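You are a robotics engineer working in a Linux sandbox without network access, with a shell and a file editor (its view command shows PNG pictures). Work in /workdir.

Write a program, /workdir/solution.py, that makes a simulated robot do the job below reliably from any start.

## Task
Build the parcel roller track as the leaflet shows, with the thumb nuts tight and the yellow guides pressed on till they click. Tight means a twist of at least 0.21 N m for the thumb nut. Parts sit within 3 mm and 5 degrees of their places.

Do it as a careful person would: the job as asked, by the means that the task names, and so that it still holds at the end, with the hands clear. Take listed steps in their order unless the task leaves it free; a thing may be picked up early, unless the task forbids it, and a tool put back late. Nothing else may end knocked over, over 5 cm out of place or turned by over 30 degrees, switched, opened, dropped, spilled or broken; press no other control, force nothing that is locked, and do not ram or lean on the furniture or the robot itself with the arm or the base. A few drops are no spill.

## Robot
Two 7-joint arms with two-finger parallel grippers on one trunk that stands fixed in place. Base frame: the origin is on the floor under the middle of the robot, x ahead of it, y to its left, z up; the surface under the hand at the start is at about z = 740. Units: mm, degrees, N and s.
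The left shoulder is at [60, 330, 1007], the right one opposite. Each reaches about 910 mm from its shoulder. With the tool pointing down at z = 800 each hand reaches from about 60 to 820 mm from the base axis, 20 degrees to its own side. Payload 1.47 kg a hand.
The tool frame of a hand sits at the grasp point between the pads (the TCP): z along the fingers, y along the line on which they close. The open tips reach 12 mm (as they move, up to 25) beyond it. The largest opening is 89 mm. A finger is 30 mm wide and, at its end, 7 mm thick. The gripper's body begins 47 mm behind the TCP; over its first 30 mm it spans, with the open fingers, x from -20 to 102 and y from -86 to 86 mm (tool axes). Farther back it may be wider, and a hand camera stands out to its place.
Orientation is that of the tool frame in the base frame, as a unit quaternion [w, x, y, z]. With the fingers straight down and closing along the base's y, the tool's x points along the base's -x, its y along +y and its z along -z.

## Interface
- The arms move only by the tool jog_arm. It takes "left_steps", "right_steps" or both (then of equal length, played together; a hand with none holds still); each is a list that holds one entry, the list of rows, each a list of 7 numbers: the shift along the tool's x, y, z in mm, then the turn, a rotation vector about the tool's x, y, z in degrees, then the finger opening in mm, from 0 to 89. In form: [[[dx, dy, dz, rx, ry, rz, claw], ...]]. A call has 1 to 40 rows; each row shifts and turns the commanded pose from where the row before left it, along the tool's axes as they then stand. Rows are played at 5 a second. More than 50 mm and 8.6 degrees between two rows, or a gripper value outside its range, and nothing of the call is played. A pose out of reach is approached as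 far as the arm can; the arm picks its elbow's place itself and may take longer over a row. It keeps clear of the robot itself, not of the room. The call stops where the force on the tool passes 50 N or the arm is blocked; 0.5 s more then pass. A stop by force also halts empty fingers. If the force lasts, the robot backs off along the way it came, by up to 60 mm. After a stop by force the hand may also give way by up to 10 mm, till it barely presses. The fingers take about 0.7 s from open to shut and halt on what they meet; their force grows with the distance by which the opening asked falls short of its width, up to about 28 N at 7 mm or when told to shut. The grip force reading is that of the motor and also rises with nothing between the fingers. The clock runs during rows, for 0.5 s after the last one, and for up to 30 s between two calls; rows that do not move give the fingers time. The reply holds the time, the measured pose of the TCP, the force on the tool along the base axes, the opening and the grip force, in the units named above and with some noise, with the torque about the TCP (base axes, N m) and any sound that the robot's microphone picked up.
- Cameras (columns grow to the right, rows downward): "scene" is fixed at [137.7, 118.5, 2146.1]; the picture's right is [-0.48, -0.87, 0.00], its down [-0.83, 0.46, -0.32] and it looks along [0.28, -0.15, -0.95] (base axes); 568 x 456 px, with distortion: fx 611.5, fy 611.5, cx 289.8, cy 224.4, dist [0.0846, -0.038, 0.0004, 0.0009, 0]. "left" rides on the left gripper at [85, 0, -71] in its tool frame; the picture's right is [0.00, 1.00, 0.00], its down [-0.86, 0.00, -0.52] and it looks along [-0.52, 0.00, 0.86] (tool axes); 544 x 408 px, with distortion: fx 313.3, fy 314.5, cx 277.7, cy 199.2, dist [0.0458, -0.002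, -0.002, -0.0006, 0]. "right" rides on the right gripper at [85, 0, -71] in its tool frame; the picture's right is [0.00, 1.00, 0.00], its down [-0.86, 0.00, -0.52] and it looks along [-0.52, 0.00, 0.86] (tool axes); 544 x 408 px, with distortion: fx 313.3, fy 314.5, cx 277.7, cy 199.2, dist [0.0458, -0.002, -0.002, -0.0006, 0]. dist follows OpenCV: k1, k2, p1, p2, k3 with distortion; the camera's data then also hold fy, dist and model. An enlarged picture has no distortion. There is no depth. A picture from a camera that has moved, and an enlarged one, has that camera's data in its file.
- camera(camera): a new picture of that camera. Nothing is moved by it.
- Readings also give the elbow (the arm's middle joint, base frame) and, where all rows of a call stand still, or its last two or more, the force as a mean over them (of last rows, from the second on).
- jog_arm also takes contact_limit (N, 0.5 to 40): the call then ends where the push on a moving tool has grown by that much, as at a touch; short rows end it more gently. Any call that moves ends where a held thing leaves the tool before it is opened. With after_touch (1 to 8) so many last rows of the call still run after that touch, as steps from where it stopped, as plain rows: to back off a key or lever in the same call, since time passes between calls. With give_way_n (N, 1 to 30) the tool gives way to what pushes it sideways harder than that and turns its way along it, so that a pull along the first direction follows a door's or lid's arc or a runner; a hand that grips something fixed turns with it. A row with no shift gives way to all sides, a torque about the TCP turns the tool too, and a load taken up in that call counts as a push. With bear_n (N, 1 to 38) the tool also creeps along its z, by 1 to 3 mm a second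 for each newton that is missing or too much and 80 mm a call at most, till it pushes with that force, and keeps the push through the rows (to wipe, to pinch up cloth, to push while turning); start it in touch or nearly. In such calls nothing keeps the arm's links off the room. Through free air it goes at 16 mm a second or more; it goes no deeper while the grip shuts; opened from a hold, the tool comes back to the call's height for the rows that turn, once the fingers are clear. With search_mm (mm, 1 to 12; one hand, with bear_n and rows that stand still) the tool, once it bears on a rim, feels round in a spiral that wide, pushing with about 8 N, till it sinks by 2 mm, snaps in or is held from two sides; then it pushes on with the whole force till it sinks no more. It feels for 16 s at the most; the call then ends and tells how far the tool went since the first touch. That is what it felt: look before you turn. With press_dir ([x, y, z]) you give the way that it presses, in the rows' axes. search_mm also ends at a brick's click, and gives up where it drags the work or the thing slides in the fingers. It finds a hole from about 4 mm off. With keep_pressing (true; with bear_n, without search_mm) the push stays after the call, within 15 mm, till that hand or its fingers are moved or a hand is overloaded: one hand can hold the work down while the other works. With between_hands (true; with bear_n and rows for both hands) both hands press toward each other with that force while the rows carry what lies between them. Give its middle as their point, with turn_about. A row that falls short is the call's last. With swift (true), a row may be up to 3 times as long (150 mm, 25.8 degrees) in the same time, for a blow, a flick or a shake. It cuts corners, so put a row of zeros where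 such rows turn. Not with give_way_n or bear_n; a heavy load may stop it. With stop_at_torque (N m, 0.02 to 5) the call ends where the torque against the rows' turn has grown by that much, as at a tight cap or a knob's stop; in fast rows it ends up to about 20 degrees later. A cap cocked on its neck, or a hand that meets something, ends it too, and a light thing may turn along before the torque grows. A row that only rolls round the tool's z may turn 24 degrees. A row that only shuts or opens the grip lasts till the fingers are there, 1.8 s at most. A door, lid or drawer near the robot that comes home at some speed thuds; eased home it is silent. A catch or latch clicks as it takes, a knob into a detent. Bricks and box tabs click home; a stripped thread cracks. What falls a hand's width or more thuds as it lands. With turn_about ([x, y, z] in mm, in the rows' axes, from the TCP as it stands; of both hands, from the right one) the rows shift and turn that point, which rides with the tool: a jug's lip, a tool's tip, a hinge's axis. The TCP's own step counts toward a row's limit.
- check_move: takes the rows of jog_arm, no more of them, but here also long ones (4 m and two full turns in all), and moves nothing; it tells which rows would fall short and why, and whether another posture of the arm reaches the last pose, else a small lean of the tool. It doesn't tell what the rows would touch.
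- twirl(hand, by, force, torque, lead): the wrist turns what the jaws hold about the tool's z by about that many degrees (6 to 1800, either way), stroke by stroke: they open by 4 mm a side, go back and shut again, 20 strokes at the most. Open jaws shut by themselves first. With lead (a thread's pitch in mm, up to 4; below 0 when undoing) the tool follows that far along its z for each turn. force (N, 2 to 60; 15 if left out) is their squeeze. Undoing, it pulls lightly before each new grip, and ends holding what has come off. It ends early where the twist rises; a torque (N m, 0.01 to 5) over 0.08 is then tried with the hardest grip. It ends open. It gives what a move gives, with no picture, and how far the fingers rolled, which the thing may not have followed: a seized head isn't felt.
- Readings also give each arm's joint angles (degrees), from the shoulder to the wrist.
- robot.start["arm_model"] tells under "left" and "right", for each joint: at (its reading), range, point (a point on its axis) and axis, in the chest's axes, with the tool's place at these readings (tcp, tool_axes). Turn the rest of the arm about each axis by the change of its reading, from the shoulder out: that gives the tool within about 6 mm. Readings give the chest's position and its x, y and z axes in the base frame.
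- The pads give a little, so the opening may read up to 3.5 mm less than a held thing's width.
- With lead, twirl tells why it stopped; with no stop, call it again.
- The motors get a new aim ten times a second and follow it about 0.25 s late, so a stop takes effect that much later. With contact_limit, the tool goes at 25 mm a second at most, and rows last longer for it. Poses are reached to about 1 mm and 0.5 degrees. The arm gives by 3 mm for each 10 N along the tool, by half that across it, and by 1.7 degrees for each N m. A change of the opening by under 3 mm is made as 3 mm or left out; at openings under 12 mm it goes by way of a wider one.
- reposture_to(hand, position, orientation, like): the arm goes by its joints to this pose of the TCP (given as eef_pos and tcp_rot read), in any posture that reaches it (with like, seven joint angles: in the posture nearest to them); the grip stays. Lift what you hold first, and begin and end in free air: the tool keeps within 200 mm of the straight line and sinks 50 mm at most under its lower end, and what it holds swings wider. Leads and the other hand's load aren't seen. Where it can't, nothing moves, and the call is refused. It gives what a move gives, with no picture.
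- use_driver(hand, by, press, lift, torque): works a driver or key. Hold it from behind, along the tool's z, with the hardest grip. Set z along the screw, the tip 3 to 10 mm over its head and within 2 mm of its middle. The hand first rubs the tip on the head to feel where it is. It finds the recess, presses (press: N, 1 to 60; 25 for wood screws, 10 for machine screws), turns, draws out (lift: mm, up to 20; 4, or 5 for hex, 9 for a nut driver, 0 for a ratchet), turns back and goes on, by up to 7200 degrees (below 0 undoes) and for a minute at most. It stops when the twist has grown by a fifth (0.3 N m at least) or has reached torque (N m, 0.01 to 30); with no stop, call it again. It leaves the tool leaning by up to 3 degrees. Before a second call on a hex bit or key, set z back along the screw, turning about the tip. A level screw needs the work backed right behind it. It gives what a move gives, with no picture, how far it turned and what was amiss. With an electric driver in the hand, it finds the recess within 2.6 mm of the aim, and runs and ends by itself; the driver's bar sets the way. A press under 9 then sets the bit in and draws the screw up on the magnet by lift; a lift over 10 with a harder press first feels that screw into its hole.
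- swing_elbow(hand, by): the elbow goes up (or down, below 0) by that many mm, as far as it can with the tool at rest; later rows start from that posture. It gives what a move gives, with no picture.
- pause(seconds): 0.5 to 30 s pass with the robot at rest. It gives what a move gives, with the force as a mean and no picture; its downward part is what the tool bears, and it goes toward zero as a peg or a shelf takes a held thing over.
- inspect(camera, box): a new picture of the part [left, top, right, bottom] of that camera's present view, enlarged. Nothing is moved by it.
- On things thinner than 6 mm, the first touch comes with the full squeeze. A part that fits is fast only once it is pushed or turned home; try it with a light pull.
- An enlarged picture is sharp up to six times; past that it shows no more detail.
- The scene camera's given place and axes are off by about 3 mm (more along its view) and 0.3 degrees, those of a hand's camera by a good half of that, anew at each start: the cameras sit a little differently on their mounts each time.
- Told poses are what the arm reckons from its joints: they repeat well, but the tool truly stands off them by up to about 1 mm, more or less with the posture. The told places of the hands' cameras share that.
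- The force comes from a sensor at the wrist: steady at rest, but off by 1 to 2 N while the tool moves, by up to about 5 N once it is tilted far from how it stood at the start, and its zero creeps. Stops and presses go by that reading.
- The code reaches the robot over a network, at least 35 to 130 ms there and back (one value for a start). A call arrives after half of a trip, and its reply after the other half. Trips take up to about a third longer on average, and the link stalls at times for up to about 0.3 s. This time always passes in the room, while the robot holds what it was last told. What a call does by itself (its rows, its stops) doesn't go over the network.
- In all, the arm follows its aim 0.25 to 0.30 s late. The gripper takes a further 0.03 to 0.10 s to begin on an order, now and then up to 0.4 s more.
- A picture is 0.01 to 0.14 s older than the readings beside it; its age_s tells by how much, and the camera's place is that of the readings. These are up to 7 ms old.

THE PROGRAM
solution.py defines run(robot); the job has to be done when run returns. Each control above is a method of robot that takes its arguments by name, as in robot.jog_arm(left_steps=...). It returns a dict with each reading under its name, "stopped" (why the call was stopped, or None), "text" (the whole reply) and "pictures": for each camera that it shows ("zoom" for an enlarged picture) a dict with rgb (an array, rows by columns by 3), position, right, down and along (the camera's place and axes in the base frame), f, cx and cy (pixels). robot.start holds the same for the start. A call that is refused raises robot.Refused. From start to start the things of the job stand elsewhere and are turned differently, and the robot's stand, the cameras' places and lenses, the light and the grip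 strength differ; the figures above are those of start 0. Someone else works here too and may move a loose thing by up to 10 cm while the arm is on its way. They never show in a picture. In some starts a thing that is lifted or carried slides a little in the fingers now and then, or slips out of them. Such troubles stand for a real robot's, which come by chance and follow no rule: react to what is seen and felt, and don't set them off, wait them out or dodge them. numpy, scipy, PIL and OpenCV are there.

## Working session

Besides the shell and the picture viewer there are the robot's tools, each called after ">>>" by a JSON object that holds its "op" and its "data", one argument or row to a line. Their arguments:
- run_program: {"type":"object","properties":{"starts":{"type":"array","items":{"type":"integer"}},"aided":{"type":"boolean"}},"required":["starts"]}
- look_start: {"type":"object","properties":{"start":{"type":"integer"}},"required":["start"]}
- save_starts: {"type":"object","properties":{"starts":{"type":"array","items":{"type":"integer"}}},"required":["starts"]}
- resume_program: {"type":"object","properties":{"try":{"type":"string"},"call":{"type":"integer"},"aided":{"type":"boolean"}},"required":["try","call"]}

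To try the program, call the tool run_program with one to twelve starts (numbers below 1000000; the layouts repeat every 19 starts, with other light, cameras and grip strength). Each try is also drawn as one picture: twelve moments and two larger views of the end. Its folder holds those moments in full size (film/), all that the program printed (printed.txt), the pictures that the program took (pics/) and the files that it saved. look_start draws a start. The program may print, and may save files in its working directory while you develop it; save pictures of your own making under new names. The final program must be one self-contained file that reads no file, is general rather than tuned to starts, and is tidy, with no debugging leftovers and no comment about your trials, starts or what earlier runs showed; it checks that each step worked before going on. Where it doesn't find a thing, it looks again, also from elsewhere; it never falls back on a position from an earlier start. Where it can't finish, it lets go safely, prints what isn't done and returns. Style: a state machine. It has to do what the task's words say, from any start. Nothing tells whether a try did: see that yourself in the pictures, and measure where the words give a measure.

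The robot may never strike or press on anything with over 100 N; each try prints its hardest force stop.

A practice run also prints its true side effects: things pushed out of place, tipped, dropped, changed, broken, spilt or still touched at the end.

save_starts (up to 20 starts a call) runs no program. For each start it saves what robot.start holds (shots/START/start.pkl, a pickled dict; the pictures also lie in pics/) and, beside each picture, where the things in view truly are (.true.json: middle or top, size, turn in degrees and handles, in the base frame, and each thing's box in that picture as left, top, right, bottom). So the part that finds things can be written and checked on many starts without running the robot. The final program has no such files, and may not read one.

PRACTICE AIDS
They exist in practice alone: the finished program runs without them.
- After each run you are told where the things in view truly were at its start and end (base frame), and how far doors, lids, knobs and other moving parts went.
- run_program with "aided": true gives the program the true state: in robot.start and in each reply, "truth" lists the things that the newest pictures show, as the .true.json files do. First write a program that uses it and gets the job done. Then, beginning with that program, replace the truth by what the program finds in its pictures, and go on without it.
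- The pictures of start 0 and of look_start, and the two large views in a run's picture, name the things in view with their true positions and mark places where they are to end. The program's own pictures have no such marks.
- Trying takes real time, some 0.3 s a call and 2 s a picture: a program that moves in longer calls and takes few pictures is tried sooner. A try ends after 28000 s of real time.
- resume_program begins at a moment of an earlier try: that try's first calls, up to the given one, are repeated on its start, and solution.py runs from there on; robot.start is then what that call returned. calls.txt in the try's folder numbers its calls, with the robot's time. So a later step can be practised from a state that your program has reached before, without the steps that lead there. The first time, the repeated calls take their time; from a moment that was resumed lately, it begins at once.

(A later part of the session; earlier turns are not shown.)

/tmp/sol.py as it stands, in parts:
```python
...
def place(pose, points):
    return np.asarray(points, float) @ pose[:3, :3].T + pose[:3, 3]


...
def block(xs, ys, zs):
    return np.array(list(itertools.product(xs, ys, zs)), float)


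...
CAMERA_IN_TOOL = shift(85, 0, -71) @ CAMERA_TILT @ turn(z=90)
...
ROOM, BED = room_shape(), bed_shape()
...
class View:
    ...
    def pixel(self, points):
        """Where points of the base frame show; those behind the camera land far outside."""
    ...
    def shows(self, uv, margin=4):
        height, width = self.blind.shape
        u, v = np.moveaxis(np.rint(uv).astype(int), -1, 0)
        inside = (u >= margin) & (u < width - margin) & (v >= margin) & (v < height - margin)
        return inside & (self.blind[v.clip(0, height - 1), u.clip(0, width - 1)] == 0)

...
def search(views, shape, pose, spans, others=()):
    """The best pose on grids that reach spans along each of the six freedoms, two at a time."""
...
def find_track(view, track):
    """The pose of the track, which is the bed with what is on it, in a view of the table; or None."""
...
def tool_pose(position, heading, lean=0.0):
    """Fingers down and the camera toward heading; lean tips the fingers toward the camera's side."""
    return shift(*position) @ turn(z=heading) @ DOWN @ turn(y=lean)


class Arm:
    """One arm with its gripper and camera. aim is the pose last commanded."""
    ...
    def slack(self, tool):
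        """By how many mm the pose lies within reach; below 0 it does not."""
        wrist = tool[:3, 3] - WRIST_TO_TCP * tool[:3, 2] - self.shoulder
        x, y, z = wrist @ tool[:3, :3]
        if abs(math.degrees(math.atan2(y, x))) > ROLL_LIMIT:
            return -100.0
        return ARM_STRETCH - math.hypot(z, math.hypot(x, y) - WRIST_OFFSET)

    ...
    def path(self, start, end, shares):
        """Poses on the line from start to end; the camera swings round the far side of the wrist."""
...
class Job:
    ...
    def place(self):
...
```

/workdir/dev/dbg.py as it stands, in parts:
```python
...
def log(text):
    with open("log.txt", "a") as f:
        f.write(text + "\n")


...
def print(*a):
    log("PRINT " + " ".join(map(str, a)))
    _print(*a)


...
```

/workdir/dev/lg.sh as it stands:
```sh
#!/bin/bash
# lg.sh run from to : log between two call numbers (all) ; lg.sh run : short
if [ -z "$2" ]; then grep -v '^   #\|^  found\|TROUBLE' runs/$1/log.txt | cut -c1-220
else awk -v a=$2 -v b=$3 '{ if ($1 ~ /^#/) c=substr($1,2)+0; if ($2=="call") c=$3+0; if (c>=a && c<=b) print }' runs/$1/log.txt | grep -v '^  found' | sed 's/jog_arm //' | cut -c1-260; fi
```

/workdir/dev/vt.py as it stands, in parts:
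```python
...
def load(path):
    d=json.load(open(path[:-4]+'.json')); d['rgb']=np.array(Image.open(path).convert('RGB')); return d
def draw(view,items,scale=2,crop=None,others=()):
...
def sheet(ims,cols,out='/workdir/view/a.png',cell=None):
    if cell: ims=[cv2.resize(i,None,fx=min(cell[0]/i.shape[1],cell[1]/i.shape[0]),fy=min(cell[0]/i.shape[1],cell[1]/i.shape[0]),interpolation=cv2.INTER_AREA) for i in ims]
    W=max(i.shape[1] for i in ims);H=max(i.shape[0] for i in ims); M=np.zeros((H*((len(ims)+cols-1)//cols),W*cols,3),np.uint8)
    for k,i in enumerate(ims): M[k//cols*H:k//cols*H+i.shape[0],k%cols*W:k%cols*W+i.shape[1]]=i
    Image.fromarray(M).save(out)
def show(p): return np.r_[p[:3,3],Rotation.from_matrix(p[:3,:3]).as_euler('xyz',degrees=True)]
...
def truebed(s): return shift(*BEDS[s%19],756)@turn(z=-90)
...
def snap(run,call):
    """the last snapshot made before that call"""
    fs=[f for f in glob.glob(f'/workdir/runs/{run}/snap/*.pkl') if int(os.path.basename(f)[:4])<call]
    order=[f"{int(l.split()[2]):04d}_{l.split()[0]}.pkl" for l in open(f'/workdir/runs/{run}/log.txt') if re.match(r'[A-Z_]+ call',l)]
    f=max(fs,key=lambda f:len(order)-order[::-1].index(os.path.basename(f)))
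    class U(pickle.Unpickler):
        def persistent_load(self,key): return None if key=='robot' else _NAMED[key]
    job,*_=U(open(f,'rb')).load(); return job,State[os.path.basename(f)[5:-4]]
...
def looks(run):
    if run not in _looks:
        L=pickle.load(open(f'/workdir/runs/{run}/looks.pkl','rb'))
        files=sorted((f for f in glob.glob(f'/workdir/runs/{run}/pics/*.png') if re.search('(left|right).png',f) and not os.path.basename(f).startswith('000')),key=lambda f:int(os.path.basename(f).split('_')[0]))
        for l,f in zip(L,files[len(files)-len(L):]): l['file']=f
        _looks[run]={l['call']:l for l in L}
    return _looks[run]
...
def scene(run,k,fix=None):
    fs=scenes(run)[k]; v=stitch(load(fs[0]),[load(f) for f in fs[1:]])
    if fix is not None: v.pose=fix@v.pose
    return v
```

```bash
cd /workdir; dev/lg.sh 024_start33 212 219; dev/lg.sh 024_start33 508 515 | cut -c1-200; grep -n -B14 -A12 'PLACE: the right arm fell short' runs/024_start35/log.txt | sed 's/jog_arm //' | cut -c1-230
```

```text
   #212 t=615.5 l n=2  p=[699.7, 82.4, 811.7] F=[-0.2, -0.1, -0.1] T=[0.02, -0.03, -0.01] w=42.5  
CHOOSE call 212 t=616 cpu=82 slot 5 thumb nut
LOOK call 212 t=616 cpu=83 slot 6 thumb nut
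  plan SET_DOWN right cost 6.8 open 51 tool-in-part [19.0, 0.0, 13.3, 180.0, -45.0, 180.0] grip [315.0, 147.4, 769.6, 180.0, -28.5, 34.2] goal [465.4, 0.7, 767.5, -89.8, -90.0, 0.0] slack 266,45
   #213 t=620.6 l n=20  p=[507.5, 157.0, 960.6] F=[-0.3, -0.7, -0.2] T=[0.11, -0.03, -0.01] w=88.8  
   #214 t=623.0 reposture_to l n=0  p=[260.9, 519.1, 1000.5] F=[-0.5, -0.4, -0.2] T=[0.06, -0.07, -0.01] w=88.8  
   #215 t=626.1 reposture_to r n=0  p=[282.8, 95.0, 959.8] F=[0.1, 0.2, 0.3] T=[-0.01, 0.01, -0.01] w=88.8  
   #216 t=628.3 r n=7  p=[306.3, 140.1, 868.4] F=[0.2, -0.1, 0.2] T=[0.01, 0.02, -0.02] w=88.8  
   #217 camera right
  closely thumb nut lie 0 match 0.23/14 [197.2, 297.7, 758.5, -0.0, 0.0, -146.1] from [209.6, 289.6, 776.4, -0.0, 0.0, -146.0]
CHOOSE call 217 t=628 cpu=91 slot 6 thumb nut
LOOK call 217 t=628 cpu=91 slot 6 thumb nut
  plan PLACE right cost 0.3 open 51 tool-in-part [-0.0, -0.0, 29.9, 180.0, 0.0, 180.0] grip [197.2, 297.7, 788.4, 180.0, -0.0, 63.9] goal [568.0, 83.0, 784.9, 0.0, -0.0, -120.0] slack 73,59
   #218 t=638.1 r n=9  p=[221.8, 234.3, 873.8] F=[-0.1, 0.2, 0.0] T=[-0.02, -0.02, -0.02] w=88.8  
PRINT Trouble in LOOK: the right arm fell short
!! TROUBLE in LOOK
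RECOVER call 218 t=638 cpu=91 slot 6 thumb nut
   #219 t=639.1 r n=2  p=[222.3, 234.1, 874.0] F=[0.0, 0.0, 0.1] T=[0.0, -0.01, -0.01] w=88.8  
   #508 t=1272.0 l n=6  p=[625.0, -70.3, 967.8] F=[0.2, -1.1, 0.1] T=[0.18, 0.03, 0.0] w=88.5  
   #509 camera left
  track match 0.65/878 change [-0.17, 0.29, -0.15, 0.0, 0.0, 0.04] bed [634.6, -69.0, 755.6, 0.0, 0.0, -89.9]
  laid rail match 0.70/180 off-home [0.0, 0.1, 0.1, 0.0, 0.3, 0.1] misfit [0.1 0.1 0.3]
  laid rail match 0.66/159 off-home [0.0, 0.2, -0.4, 0.0, 0.1, 0.0] misfit [ 0.2 -0.4  0.1]
  laid thumb nut match 0.74/42 off-home [-0.8, -0.2, 0.3, 0.0, 0.2, -11.8] misfit [0.8 0.3 0.2]
  laid thumb nut match 0.75/31 off-home [-0.8, 0.1, 0.1, 0.0, -0.1, 16.7] misfit [0.8 0.1 0.1]
  laid thumb nut match 0.67/44 off-home [0.2, -0.1, -0.0, -0.0, -0.2, -7.1] misfit [ 0.3 -0.   0.2]
  laid thumb nut match 0.66/24 off-home [0.2, 0.1, -0.1, -0.0, 0.0, 18.0] misfit [ 0.2 -0.1  0. ]
  laid roller match 0.63/62 off-home [0.1, -0.5, -0.4, 0.0, -0.3, 0.2] misfit [ 0.3 -0.4  0.3]
  laid roller match 0.64/61 off-home [0.4, -0.5, -0.3, 0.0, -0.2, 0.0] misfit [ 0.4 -0.3  0.2]
  laid roller match 0.61/63 off-home [0.0, -0.6, -0.9, -0.0, -0.4, 0.2] misfit [ 0.4 -0.7  0.3]
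  laid roller match 0.66/65 off-home [-0.0, -0.4, -0.8, -0.0, -0.3, 0.2] misfit [ 0.2 -0.7  0.3]
  laid roller match 0.64/59 off-home [0.4, 0.5, -0.8, -0.0, -0.5, 0.1] misfit [ 0.8 -0.8  0.5]
  laid roller match 0.66/61 off-home [-0.7, 0.0, -0.7, 0.0, -0.4, 0.1] misfit [ 0.6 -0.6  0.4]
  laid roller match 0.69/61 off-home [0.3, 0.3, -0.7, 0.0, -0.4, -0.1] misfit [ 0.6 -0.7  0.4]
CHOOSE call 509 t=1272 cpu=277 slot 13 roller
LOOK call 509 t=1272 cpu=277 slot 14 side guide
  plan SET_DOWN NONE
   #510 t=1280.0 l n=8  p=[451.6, 53.0, 959.9] F=[0.3, -0.7, -0.2] T=[0.12, 0.05, -0.01] w=88.5  
   #511 t=1282.7 reposture_to l n=0  p=[259.7, 520.2, 1000.5] F=[0.0, -0.8, 0.1] T=[0.12, 0.01, -0.01] w=88.5  
   #512 t=1285.1 reposture_to r n=0  p=[533.6, -405.4, 960.3] F=[0.1, 0.7, 0.1] T=[-0.1, 0.0, -0.01] w=88.8  
   #513 t=1288.2 r n=8  p=[573.5, -412.0, 916.1] F=[0.1, 0.8, 0.2] T=[-0.1, 0.0, -0.03] w=88.8  
   #514 camera right
  closely side guide lie 0 match 0.81/62 [586.9, -424.3, 759.5, 0.0, 0.0, 0.2] from [586.9, -424.3, 759.5, 0.0, 0.0, 0.2]
APPROACH call 514 t=1288 cpu=282 slot 14 side guide
  plan SET_DOWN NONE
PRINT Trouble in APPROACH: no hand can get at the side guide
!! TROUBLE in APPROACH
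RECOVER call 514 t=1288 cpu=286 slot 14 side guide
   #515 t=1293.9 r n=2  p=[573.5, -412.0, 916.1] F=[0.1, 0.9, 0.3] T=[-0.11, 0.01, -0.04] w=88.8  
54-   #35 camera right
55-  closely rail lie 0 match 0.55/252 [637.6, -416.3, 766.0, -0.0, -0.0, 3.8] from [637.6, -416.3, 766.0, -0.0, -0.0, 3.8]
56-APPROACH call 35 t=55 cpu=12 slot 1 rail
57-  plan PLACE right cost 1.2 open 28 tool-in-part [-0.0, 0.0, 17.3, 180.0, 0.0, 0.0] grip [637.6, -416.3, 783.3, 180.0, -0.0, 3.8] goal [701.5, -119.8, 772.4, -0.0, -0.0, 90.0] slack 132,41
58-   #36 t=60.6 r n=15  p=[637.3, -416.1, 847.2] F=[0.3, 0.1, 0.1] T=[-0.01, 0.04, 0.01] w=27.7  
59-   #37 camera right
60-  closely rail lie 0 match 0.53/451 [637.7, -415.9, 764.2, -0.0, 0.1, 3.8] from [639.2, -415.7, 766.0, -0.0, -0.0, 3.8]
61-GRIP call 37 t=61 cpu=13 slot 1 rail
62-   #38 t=62.7 r n=4  p=[637.5, -416.0, 810.6] F=[0.3, -0.1, -0.1] T=[0.01, 0.03, 0.01] w=27.7  
63-   #39 t=64.9 r n=8 {'contact_limit': 4.0} p=[637.3, -415.3, 782.0] F=[0.1, 0.6, -0.2] T=[-0.08, 0.01, 0.01] w=27.7  
64-   #40 t=66.4 r n=2  p=[637.5, -415.5, 781.2] F=[-0.2, -0.1, 0.2] T=[-0.04, -0.23, -0.05] w=8.0  
65-   #41 t=67.9 r n=4 {'contact_limit': np.float64(7.2)} p=[637.7, -415.6, 793.3] F=[0.1, -0.1, -2.3] T=[0.02, 0.02, 0.0] w=8.0  
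66-PLACE call 41 t=68 cpu=13 slot 1 rail
67-   #42 t=72.9 r n=20  p=[705.6, -131.4, 818.8] F=[1.6, -13.1, 3.3] T=[0.0, 0.02, -0.13] w=8.0  
68:PRINT Trouble in PLACE: the right arm fell short
69-!! TROUBLE in PLACE
70-SET_DOWN call 42 t=73 cpu=13 slot 1 rail
71-   #43 t=74.4 r n=4 {'contact_limit': np.float64(10.3)} p=[704.1, -128.8, 826.8] F=[1.7, -9.3, -1.0] T=[-0.5, -0.08, -0.23] w=8.0  
72-   #44 t=80.2 r n=18  p=[480.6, -71.1, 807.9] F=[0.1, -0.8, -0.6] T=[0.25, 0.05, 0.05] w=8.0  
73-PRINT Trouble in SET_DOWN: the right arm fell short
74-!! TROUBLE in SET_DOWN
75-RECOVER call 44 t=80 cpu=15 slot 1 rail
76-   #45 t=81.4 r n=17 {'contact_limit': 3.0} p=[481.0, -71.0, 806.4] F=[0.6, 0.0, -0.4] T=[0.14, 0.07, -0.03] w=8.0 stopped in row 3 (right hand): the force on the tool changed by as much as was asked; the commanded pose now lie
77-   #46 t=82.7 r n=2  p=[481.2, -71.1, 806.4] F=[0.2, -0.1, 0.0] T=[0.0, 0.03, 0.01] w=13.7  
78-   #47 t=86.2 r n=13  p=[469.3, -77.7, 960.2] F=[0.3, 0.4, 0.4] T=[-0.06, 0.05, 0.01] w=88.5  
79-   #48 t=88.7 reposture_to r n=0  p=[261.1, -519.6, 1000.0] F=[-0.2, 0.1, 0.3] T=[-0.03, -0.03, 0.0] w=88.5  
80-CHECK_BED call 48 t=89 cpu=15 slot 1 rail
```

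```bash
cd /workdir; cat > /tmp/v3.py <<'P'
import sys; sys.path.insert(0,'/workdir/dev')
from vt import *
ims=[]
for run in ('024_start33','024_start37','024_start28','024_start21'):
    v=scene(run,0); s=int(run.split('start')[1]); b=truebed(s)
    p=find_track(v,BED); print(run,show(p)-show(b))
    im=draw(v,[(BED,p)],1)
    for y in (-330,-260,230):
        uv=v.pixel(place(b,[(-660,y,-16),(660,y,-16)])).astype(int); cv2.line(im,tuple(uv[0]),tuple(uv[1]),(255,0,0),1)
    for x in (-660,660):
        uv=v.pixel(place(b,[(x,-330,-16),(x,230,-16)])).astype(int); cv2.line(im,tuple(uv[0]),tuple(uv[1]),(255,0,0),1)
    ims.append(im)
sheet(ims,2,cell=(900,730))
P
python /tmp/v3.py
```

```text
Traceback (most recent call last):
  File "/tmp/v3.py", line 6, in <module>
    p=find_track(v,BED); print(run,show(p)-show(b))
                                   ~~~~^^^
  File "/workdir/dev/vt.py", line 29, in show
    def show(p): return np.r_[p[:3,3],Rotation.from_matrix(p[:3,:3]).as_euler('xyz',degrees=True)]
                              ~^^^^^^
TypeError: 'NoneType' object is not subscriptable
```

View /workdir/view/a.png

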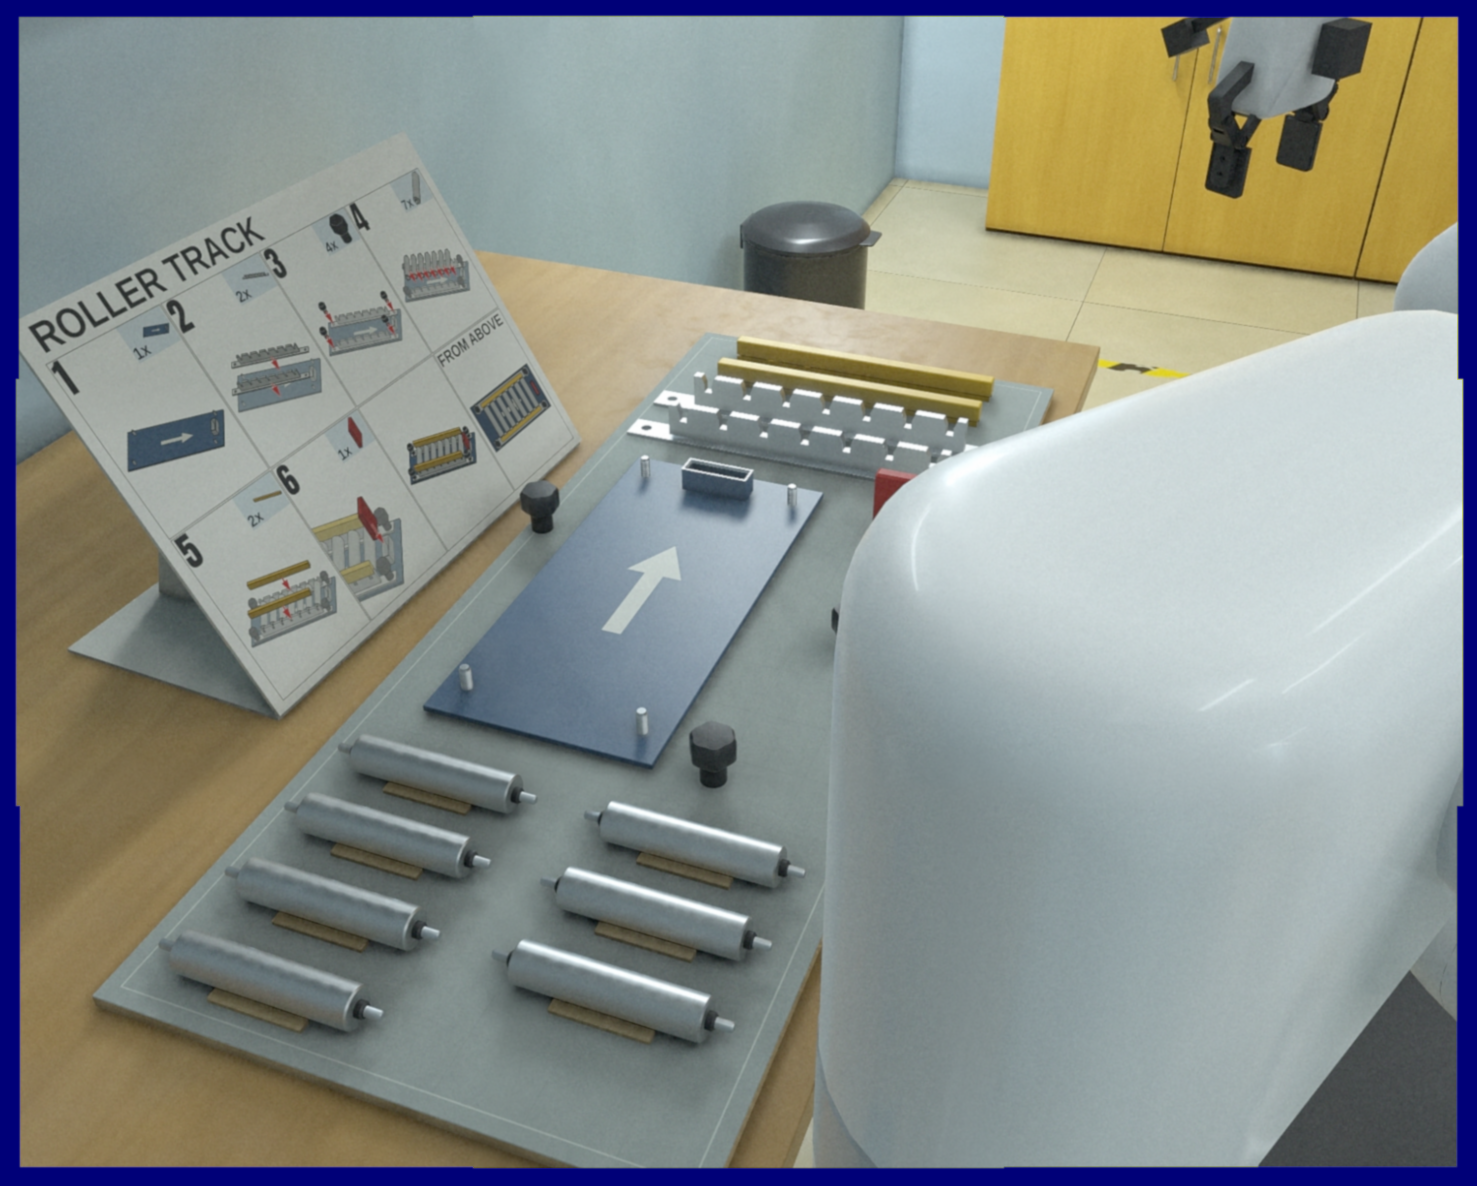

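```bash
cd /workdir; cat > /tmp/v3.py <<'P'
import sys; sys.path.insert(0,'/workdir/dev')
from vt import *
ims=[]
for run in ('024_start33','024_start37','024_start28','024_start21'):
    v=scene(run,0); s=int(run.split('start')[1]); b=truebed(s)
    p=find_track(v,BED); print(run,p is not None and show(p)-show(b))
    im=draw(v,[(BED,b)],1)
    for y in (-330,-260,230):
        uv=v.pixel(place(b,[(-660,y,-16),(660,y,-16)])).astype(int); cv2.line(im,tuple(uv[0]),tuple(uv[1]),(255,0,0),1)
    for x in (-660,660):
        uv=v.pixel(place(b,[(x,-330,-16),(x,230,-16)])).astype(int); cv2.line(im,tuple(uv[0]),tuple(uv[1]),(255,0,0),1)
    ims.append(im)
sheet(ims,2,cell=(900,730))
P
python /tmp/v3.py; grep -v '^   #\|TROUBLE\|^CHOOSE' runs/024_start33/log.txt | cut -c1-170 | head -24
```

```text
024_start33 False
024_start37 [-2.15 -2.69 -0.47 -0.01  0.01  0.16]
024_start28 [-2.36  5.1  -0.39 -0.   -0.    0.55]
024_start21 [ 5.76  7.07 -1.64  0.    0.01 -0.08]
CALIBRATE call 0 t=0 cpu=0 slot 0 
  tips 3 0.77 [0.25, 0.44, 0.76, 0.76, 0.76, 0.77, 0.34, 0.41, 0.29] singly [0.64, 0.87, 0.78]
  calibrate left [1.17, -0.08, 1.4, 0.0, 0.0, 0.15]
  tips 3 0.71 [0.28, 0.34, 0.17, 0.39, 0.71, 0.7, 0.7, 0.66, 0.52] singly [0.78, 0.53, 0.81]
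  calibrate right [0.52, 0.11, -1.95, 0.0, -0.0, 0.04]
FIND_BED call 20 t=33 cpu=2 slot 0 
CHECK_BED call 37 t=44 cpu=3 slot 0 
  track match 0.64/221 change [0.76, 0.25, 0.69, 0.0, 0.0, 0.08] bed [635.7, -68.8, 756.7, 0.0, 0.0, -89.8]
SURVEY call 39 t=46 cpu=4 slot 0 
  found side guide lie 0 [498.9, -546.5, 757.2, 0.0, 3.0, -29.6]
  found side guide lie 0 [585.6, -440.9, 759.5, -0.0, -0.0, -0.3]
  found end stop lie 0 [468.6, -214.3, 780.0, 0.0, -0.0, 2.9]
  found rail lie 0 [585.6, -319.4, 766.0, 0.0, -0.0, -0.1]
  found rail lie 0 [585.8, -380.1, 766.0, 0.0, -0.0, -0.1]
  found thumb nut lie 0 [418.4, -92.4, 767.5, -0.0, 0.0, -83.9]
  found thumb nut lie 0 [407.2, -24.7, 767.5, -0.0, -0.0, -70.8]
  found thumb nut lie 0 [505.9, -98.7, 767.5, -0.0, 0.0, -60.1]
  found thumb nut lie 1 [327.2, 155.8, 751.9, -1.4, -16.4, -144.9]
  found roller lie 0 [496.4, 161.9, 761.5, 0.0, -0.0, 0.6]
  found roller lie 0 [673.1, 278.1, 761.5, -0.0, -0.0, 0.5]
  found roller lie 0 [672.9, 336.6, 761.5, -0.0, -0.0, 0.6]
  found roller lie 0 [496.4, 278.3, 761.5, -0.0, -0.0, -0.0]
  found roller lie 0 [673.2, 161.5, 761.5, 0.0, -0.0, 0.8]
  found roller lie 0 [673.1, 219.8, 761.5, 0.0, -0.0, 0.5]
```

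View /workdir/view/a.png

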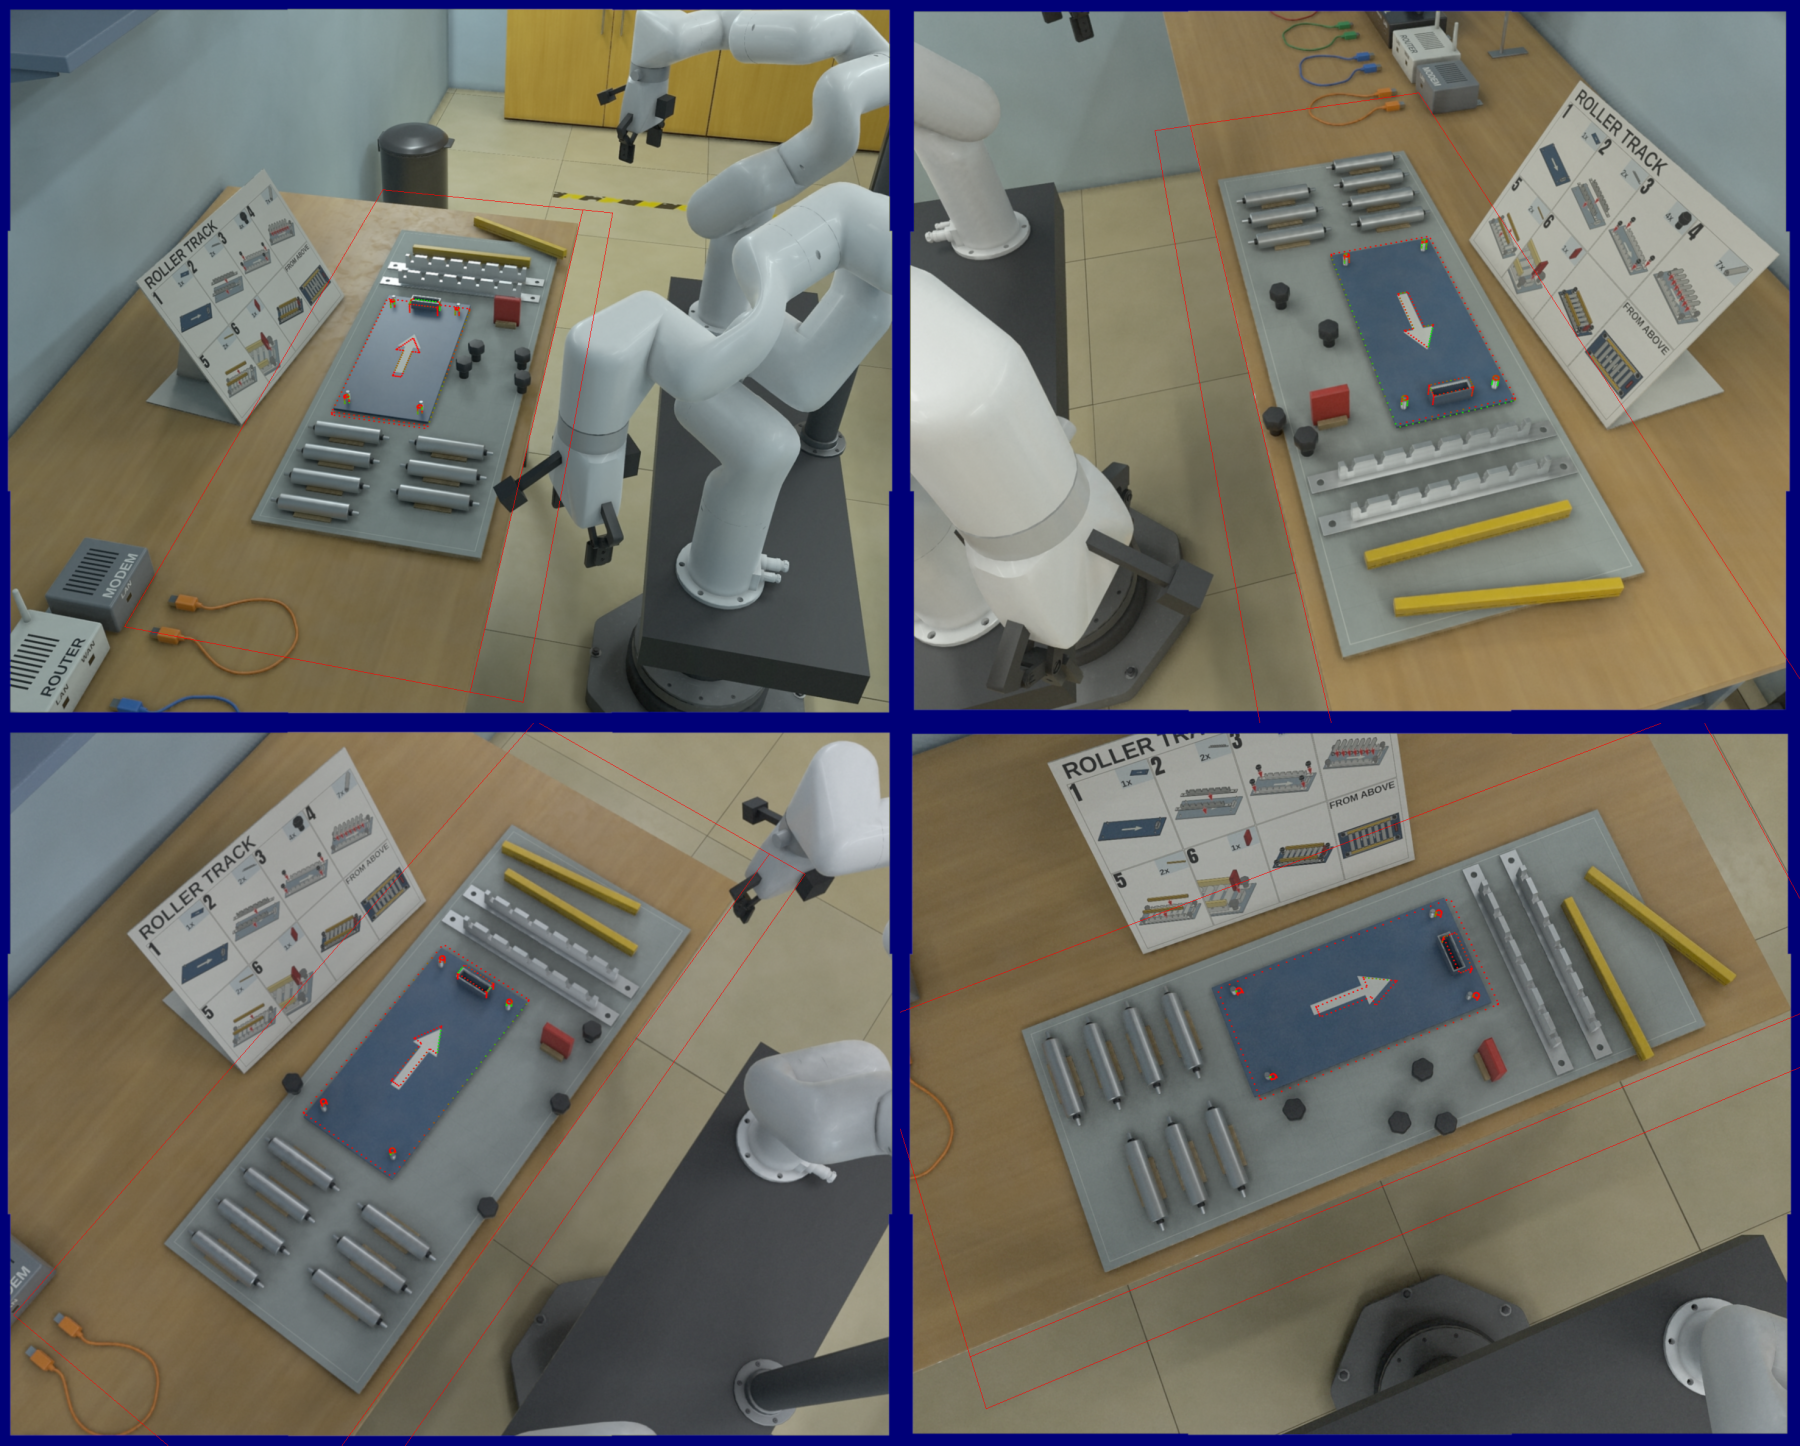

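```bash
cd /workdir; cat > /tmp/v4.py <<'P'
import sys; sys.path.insert(0,'/workdir/dev')
from vt import *
class R: start=pickle.load(open('/workdir/shots/0/start.pkl','rb'))
arm=Arm(R,'right'); b=arm.lens.blind
rows=np.flatnonzero(b.any(1)); print('first blind row',rows[0],arm.lens.centre,arm.lens.focus)
for r in range(rows[0],408,25): 
    d=np.flatnonzero(np.diff(np.r_[0,b[r],0])); print(r,d)
for s in (0,1,5,8,9):
  bed=truebed(s)
  for side in('right','left'):
    arm=Arm(R,side); sg=1 if side=='left' else -1
    pts=place(bed,block(np.linspace(60*sg,-560*sg,12),np.linspace(-255,145,9),(-7,30)))
    best=[]
    for lean,h,dx in itertools.product(range(10,60,3),range(450,800,20),range(-300,100,15)):
        tool=tool_pose((0,0,0),0,lean); cam=tool@CAMERA_IN_TOOL
        tool[:3,3]=np.array([bed[0,3]+dx,bed[1,3]+250*sg,740+h])-cam[:3,3]
        arm.lens.pose=tool@CAMERA_IN_TOOL
        if arm.slack(tool)>15 and arm.lens.shows(arm.lens.pixel(pts),8).all(): best.append((h,lean,dx,round(arm.slack(tool)),tool[:3,3].round()))
    best.sort(key=lambda e:e[:2]); print(s,side,best[:3])
print(R.start['arm_model']['right']['range'])
P
python /tmp/v4.py
```

```text
first blind row 246 [277.2 198.7] [313.3 314.5]
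246 [134 152 406 434]
271 [107 159 399 450]
296 [ 71 165 392 486]
321 [ 53 166 391 504]
346 [ 35 156 402 523]
371 [  0 146 412 544]
396 [  0 137 421 544]
0 right [(550, 43, -300, 334, array([ 321., -370., 1180.])), (570, 40, -270, 297, array([ 346., -370., 1201.])), (570, 43, -300, 314, array([ 321., -370., 1200.]))]
0 left [(550, 43, -300, 289, array([ 321.,  130., 1180.])), (570, 40, -270, 255, array([ 346.,  130., 1201.])), (570, 43, -300, 271, array([ 321.,  130., 1200.]))]
1 right [(550, 43, -300, 294, array([ 421., -220., 1180.])), (570, 40, -270, 253, array([ 446., -220., 1201.])), (570, 43, -300, 276, array([ 421., -220., 1200.]))]
1 left [(550, 43, -300, 305, array([ 421.,  280., 1180.])), (570, 40, -270, 263, array([ 446.,  280., 1201.])), (570, 43, -300, 287, array([ 421.,  280., 1200.]))]
5 right [(550, 43, -300, 334, array([ 271., -270., 1180.])), (570, 40, -270, 301, array([ 296., -270., 1201.])), (570, 43, -300, 314, array([ 271., -270., 1200.]))]
5 left [(550, 43, -300, 326, array([ 271.,  230., 1180.])), (570, 40, -270, 294, array([ 296.,  230., 1201.])), (570, 43, -300, 307, array([ 271.,  230., 1200.]))]
8 right [(550, 43, -300, 316, array([ 371., -420., 1180.])), (570, 40, -270, 276, array([ 396., -420., 1201.])), (570, 43, -300, 297, array([ 371., -420., 1200.]))]
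8 left [(550, 43, -300, 254, array([ 371.,   80., 1180.])), (570, 40, -270, 219, array([ 396.,   80., 1201.])), (570, 43, -300, 238, array([ 371.,   80., 1200.]))]
9 right [(550, 43, -300, 336, array([ 271., -370., 1180.])), (570, 40, -270, 303, array([ 296., -370., 1201.])), (570, 43, -300, 316, array([ 271., -370., 1200.]))]
9 left [(550, 43, -300, 292, array([ 271.,  130., 1180.])), (570, 40, -270, 262, array([ 296.,  130., 1201.])), (570, 43, -300, 274, array([ 271.,  130., 1200.]))]
[[-175.0, 175.0], [-116.0, 118.0], [-175.0, 175.0], [-3.0, 181.0], [-175.0, 175.0], [-95.0, 178.0], [-175.0, 175.0]]
```

```bash
cd /workdir; dev/lg.sh 024_start35 46 66 | cut -c1-200; cat > /tmp/v2.py <<'P'
import sys; sys.path.insert(0,'/workdir/dev')
from vt import *
run='024_start35'; L=looks(run)
for c in sorted(L):
    if 33<=c<=66: print(run,c,[(t['centre'],t.get('yaw'),t.get('size')) for t in L[c]['truth'] if 'rail' in t['name']], L[c]['truth'][0].keys() if c==33 else '')
job,st=snap(run,43); print(st, show(job.arm.aim), show(job.plan.goal))
P
python /tmp/v2.py; sed -n 42,46p runs/024_start35/calls.txt | cut -c1-300; ls runs/024_start35/film
```

```text
   #46 t=82.7 r n=2  p=[481.2, -71.1, 806.4] F=[0.2, -0.1, 0.0] T=[0.0, 0.03, 0.01] w=13.7  
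   #47 t=86.2 r n=13  p=[469.3, -77.7, 960.2] F=[0.3, 0.4, 0.4] T=[-0.06, 0.05, 0.01] w=88.5  
   #48 t=88.7 reposture_to r n=0  p=[261.1, -519.6, 1000.0] F=[-0.2, 0.1, 0.3] T=[-0.03, -0.03, 0.0] w=88.5  
CHECK_BED call 48 t=89 cpu=15 slot 1 rail
   #49 t=90.6 reposture_to r n=0  p=[511.1, -160.5, 959.3] F=[0.1, 0.3, -0.1] T=[-0.04, 0.02, 0.01] w=88.5  
   #50 t=93.3 r n=6  p=[626.5, -120.0, 967.6] F=[0.5, -0.1, -0.1] T=[0.02, 0.06, 0.01] w=88.5  
   #51 camera right
  track match 0.64/221 change [-0.34, 0.37, -0.38, 0.0, 0.0, 0.01] bed [635.9, -119.4, 755.6, 0.0, 0.0, -90.0]
SURVEY call 51 t=93 cpu=15 slot 1 rail
   #52 t=95.6 r n=6  p=[510.4, -162.7, 960.0] F=[0.3, 0.0, 0.4] T=[0.01, 0.04, 0.01] w=88.5  
   #53 t=98.2 reposture_to r n=0  p=[260.8, -519.4, 1000.2] F=[0.2, 0.0, -0.2] T=[0.0, 0.02, 0.01] w=88.5  
   #54 camera scene
CHOOSE call 63 t=98 cpu=23 slot 1 rail
LOOK call 63 t=98 cpu=23 slot 1 rail
  plan PLACE right cost 1.6 open 28 tool-in-part [0.0, 0.0, 17.3, 180.0, 0.0, 180.0] grip [481.5, -74.5, 783.3, 180.0, 0.0, 91.0] goal [701.9, -119.4, 772.6, 0.0, 0.0, -90.0] slack 223,40
   #64 t=110.7 reposture_to r n=0  p=[466.4, -73.7, 960.3] F=[0.7, 0.3, 0.0] T=[-0.05, 0.1, 0.03] w=88.5  
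   #65 t=113.0 r n=8  p=[463.7, -75.9, 922.4] F=[0.1, -0.2, 0.0] T=[0.03, 0.0, 0.02] w=88.5  
   #66 camera right
  closely rail lie 0 match 0.52/253 [481.8, -74.8, 766.0, -0.0, -0.0, -89.0] from [481.7, -74.8, 766.0, -0.0, -0.0, -89.0]
APPROACH call 66 t=113 cpu=25 slot 1 rail
  plan PLACE right cost 1.1 open 28 tool-in-part [-0.0, -0.0, 17.3, 180.0, 0.0, 180.0] grip [481.8, -74.8, 783.3, 180.0, 0.0, 91.0] goal [701.9, -119.4, 772.6, 0.0, 0.0, -90.0] slack 223,40
024_start35 33 [([583.0, -566.0, 766.0], 179.0, [332.0, 26.0, 34.0]), ([638.0, -416.0, 766.0], -176.0, [332.0, 26.0, 34.0])] dict_keys(['name', 'centre', 'size', 'yaw', 'tilt', 'foot_top_z'])
024_start35 35 [([583.0, -566.0, 766.0], 179.0, [332.0, 26.0, 34.0]), ([638.0, -416.0, 766.0], -176.0, [332.0, 26.0, 34.0])] 
024_start35 37 [([583.0, -566.0, 766.0], 179.0, [332.0, 26.0, 34.0]), ([638.0, -416.0, 766.0], -176.0, [332.0, 26.0, 34.0])] 
024_start35 51 [([583.0, -566.0, 766.0], 179.0, [332.0, 26.0, 34.0]), ([481.0, -75.0, 766.0], -89.0, [332.0, 26.0, 34.0])] 
024_start35 66 [([583.0, -566.0, 766.0], 179.0, [332.0, 26.0, 34.0]), ([481.0, -75.0, 766.0], -89.0, [332.0, 26.0, 34.0])] 
State.SET_DOWN [ 705.6  -131.4   818.8   179.83    0.81   89.19] [ 701.5  -119.76  772.38   -0.     -0.     89.97]
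42 72.9 s jog_arm
43 74.4 s jog_arm
44 80.2 s jog_arm
45 81.4 s jog_arm
46 82.7 s jog_arm
00_0s.png
01_37s.png
02_80s.png
03_126s.png
04_184s.png
05_271s.png
06_386s.png
07_538s.png
08_764s.png
09_894s.png
10_1039s.png
11_1158s.png
```

View /workdir/runs/024_start35/film/02_80s.png

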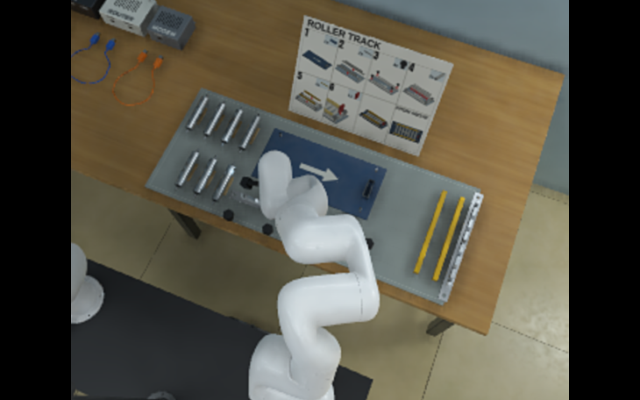

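```bash
cd /workdir; python - <<'P'
import re,glob
for f in sorted(glob.glob('runs/02[1-4]_*/log.txt')):
    kind='';out=[]
    for l in open(f):
        m=re.match(r'([A-Z_]+) call (\d+) t=(\d+) cpu=\d+ slot (\d+) (.*)',l)
        if m: kind=m[5][-5:];c=m[2];st=m[1]
        m=re.search(r'held (\[.*?\]) change (\[.*?\])',l)
        if m:
            ch=eval(m[2])
            if abs(ch[4])>1.5 or abs(ch[2])>2 or (abs(ch[0])>3 and kind!='guide'): out.append(f'{kind}#{c}({ch[0]},{ch[2]},{ch[4]})')
        if l.startswith('PRINT') and ('left the tool' in l or 'not in the fingers' in l or 'slid' in l): out.append(f'{kind}#{c}:'+('OUT' if 'left the tool' in l else 'NOTSEEN' if 'not in' in l else 'FAR'))
    if out: print(f[5:-8],' '.join(out))
P
```

```text
022_start15 oller#255:OUT
022_start17 b nut#123(1.0,5.4,2.4) b nut#199:OUT
023_start15 b nut#203:OUT oller#273(0.7,-3.0,-0.2) oller#344(-0.2,-1.5,2.2) oller#372:OUT guide#495:NOTSEEN guide#497:OUT guide#526:NOTSEEN
023_start19 guide#438(4.5,-1.4,1.6) guide#476:NOTSEEN
023_start20 oller#237:OUT oller#310(1.0,1.6,1.9) oller#340:OUT
023_start23 guide#390(0.9,-6.7,1.5) guide#419:NOTSEEN guide#471:NOTSEEN
023_start5 rail#56(1.0,5.0,4.9) guide#367(-2.3,-0.6,-2.7) guide#367(2.3,3.3,6.4) guide#472(0.9,-0.6,-2.5)
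024_start21 rail#41:OUT oller#246:OUT oller#307(1.0,-9.5,5.3) oller#307(-1.4,-2.2,-1.4) oller#356:NOTSEEN oller#376:NOTSEEN oller#425(-0.1,1.0,-1.8)
024_start33 rail#47:OUT rail#75(-0.4,-3.6,0.1)
024_start35 b nut#177:OUT oller#324(-0.3,-1.8,3.2)
```

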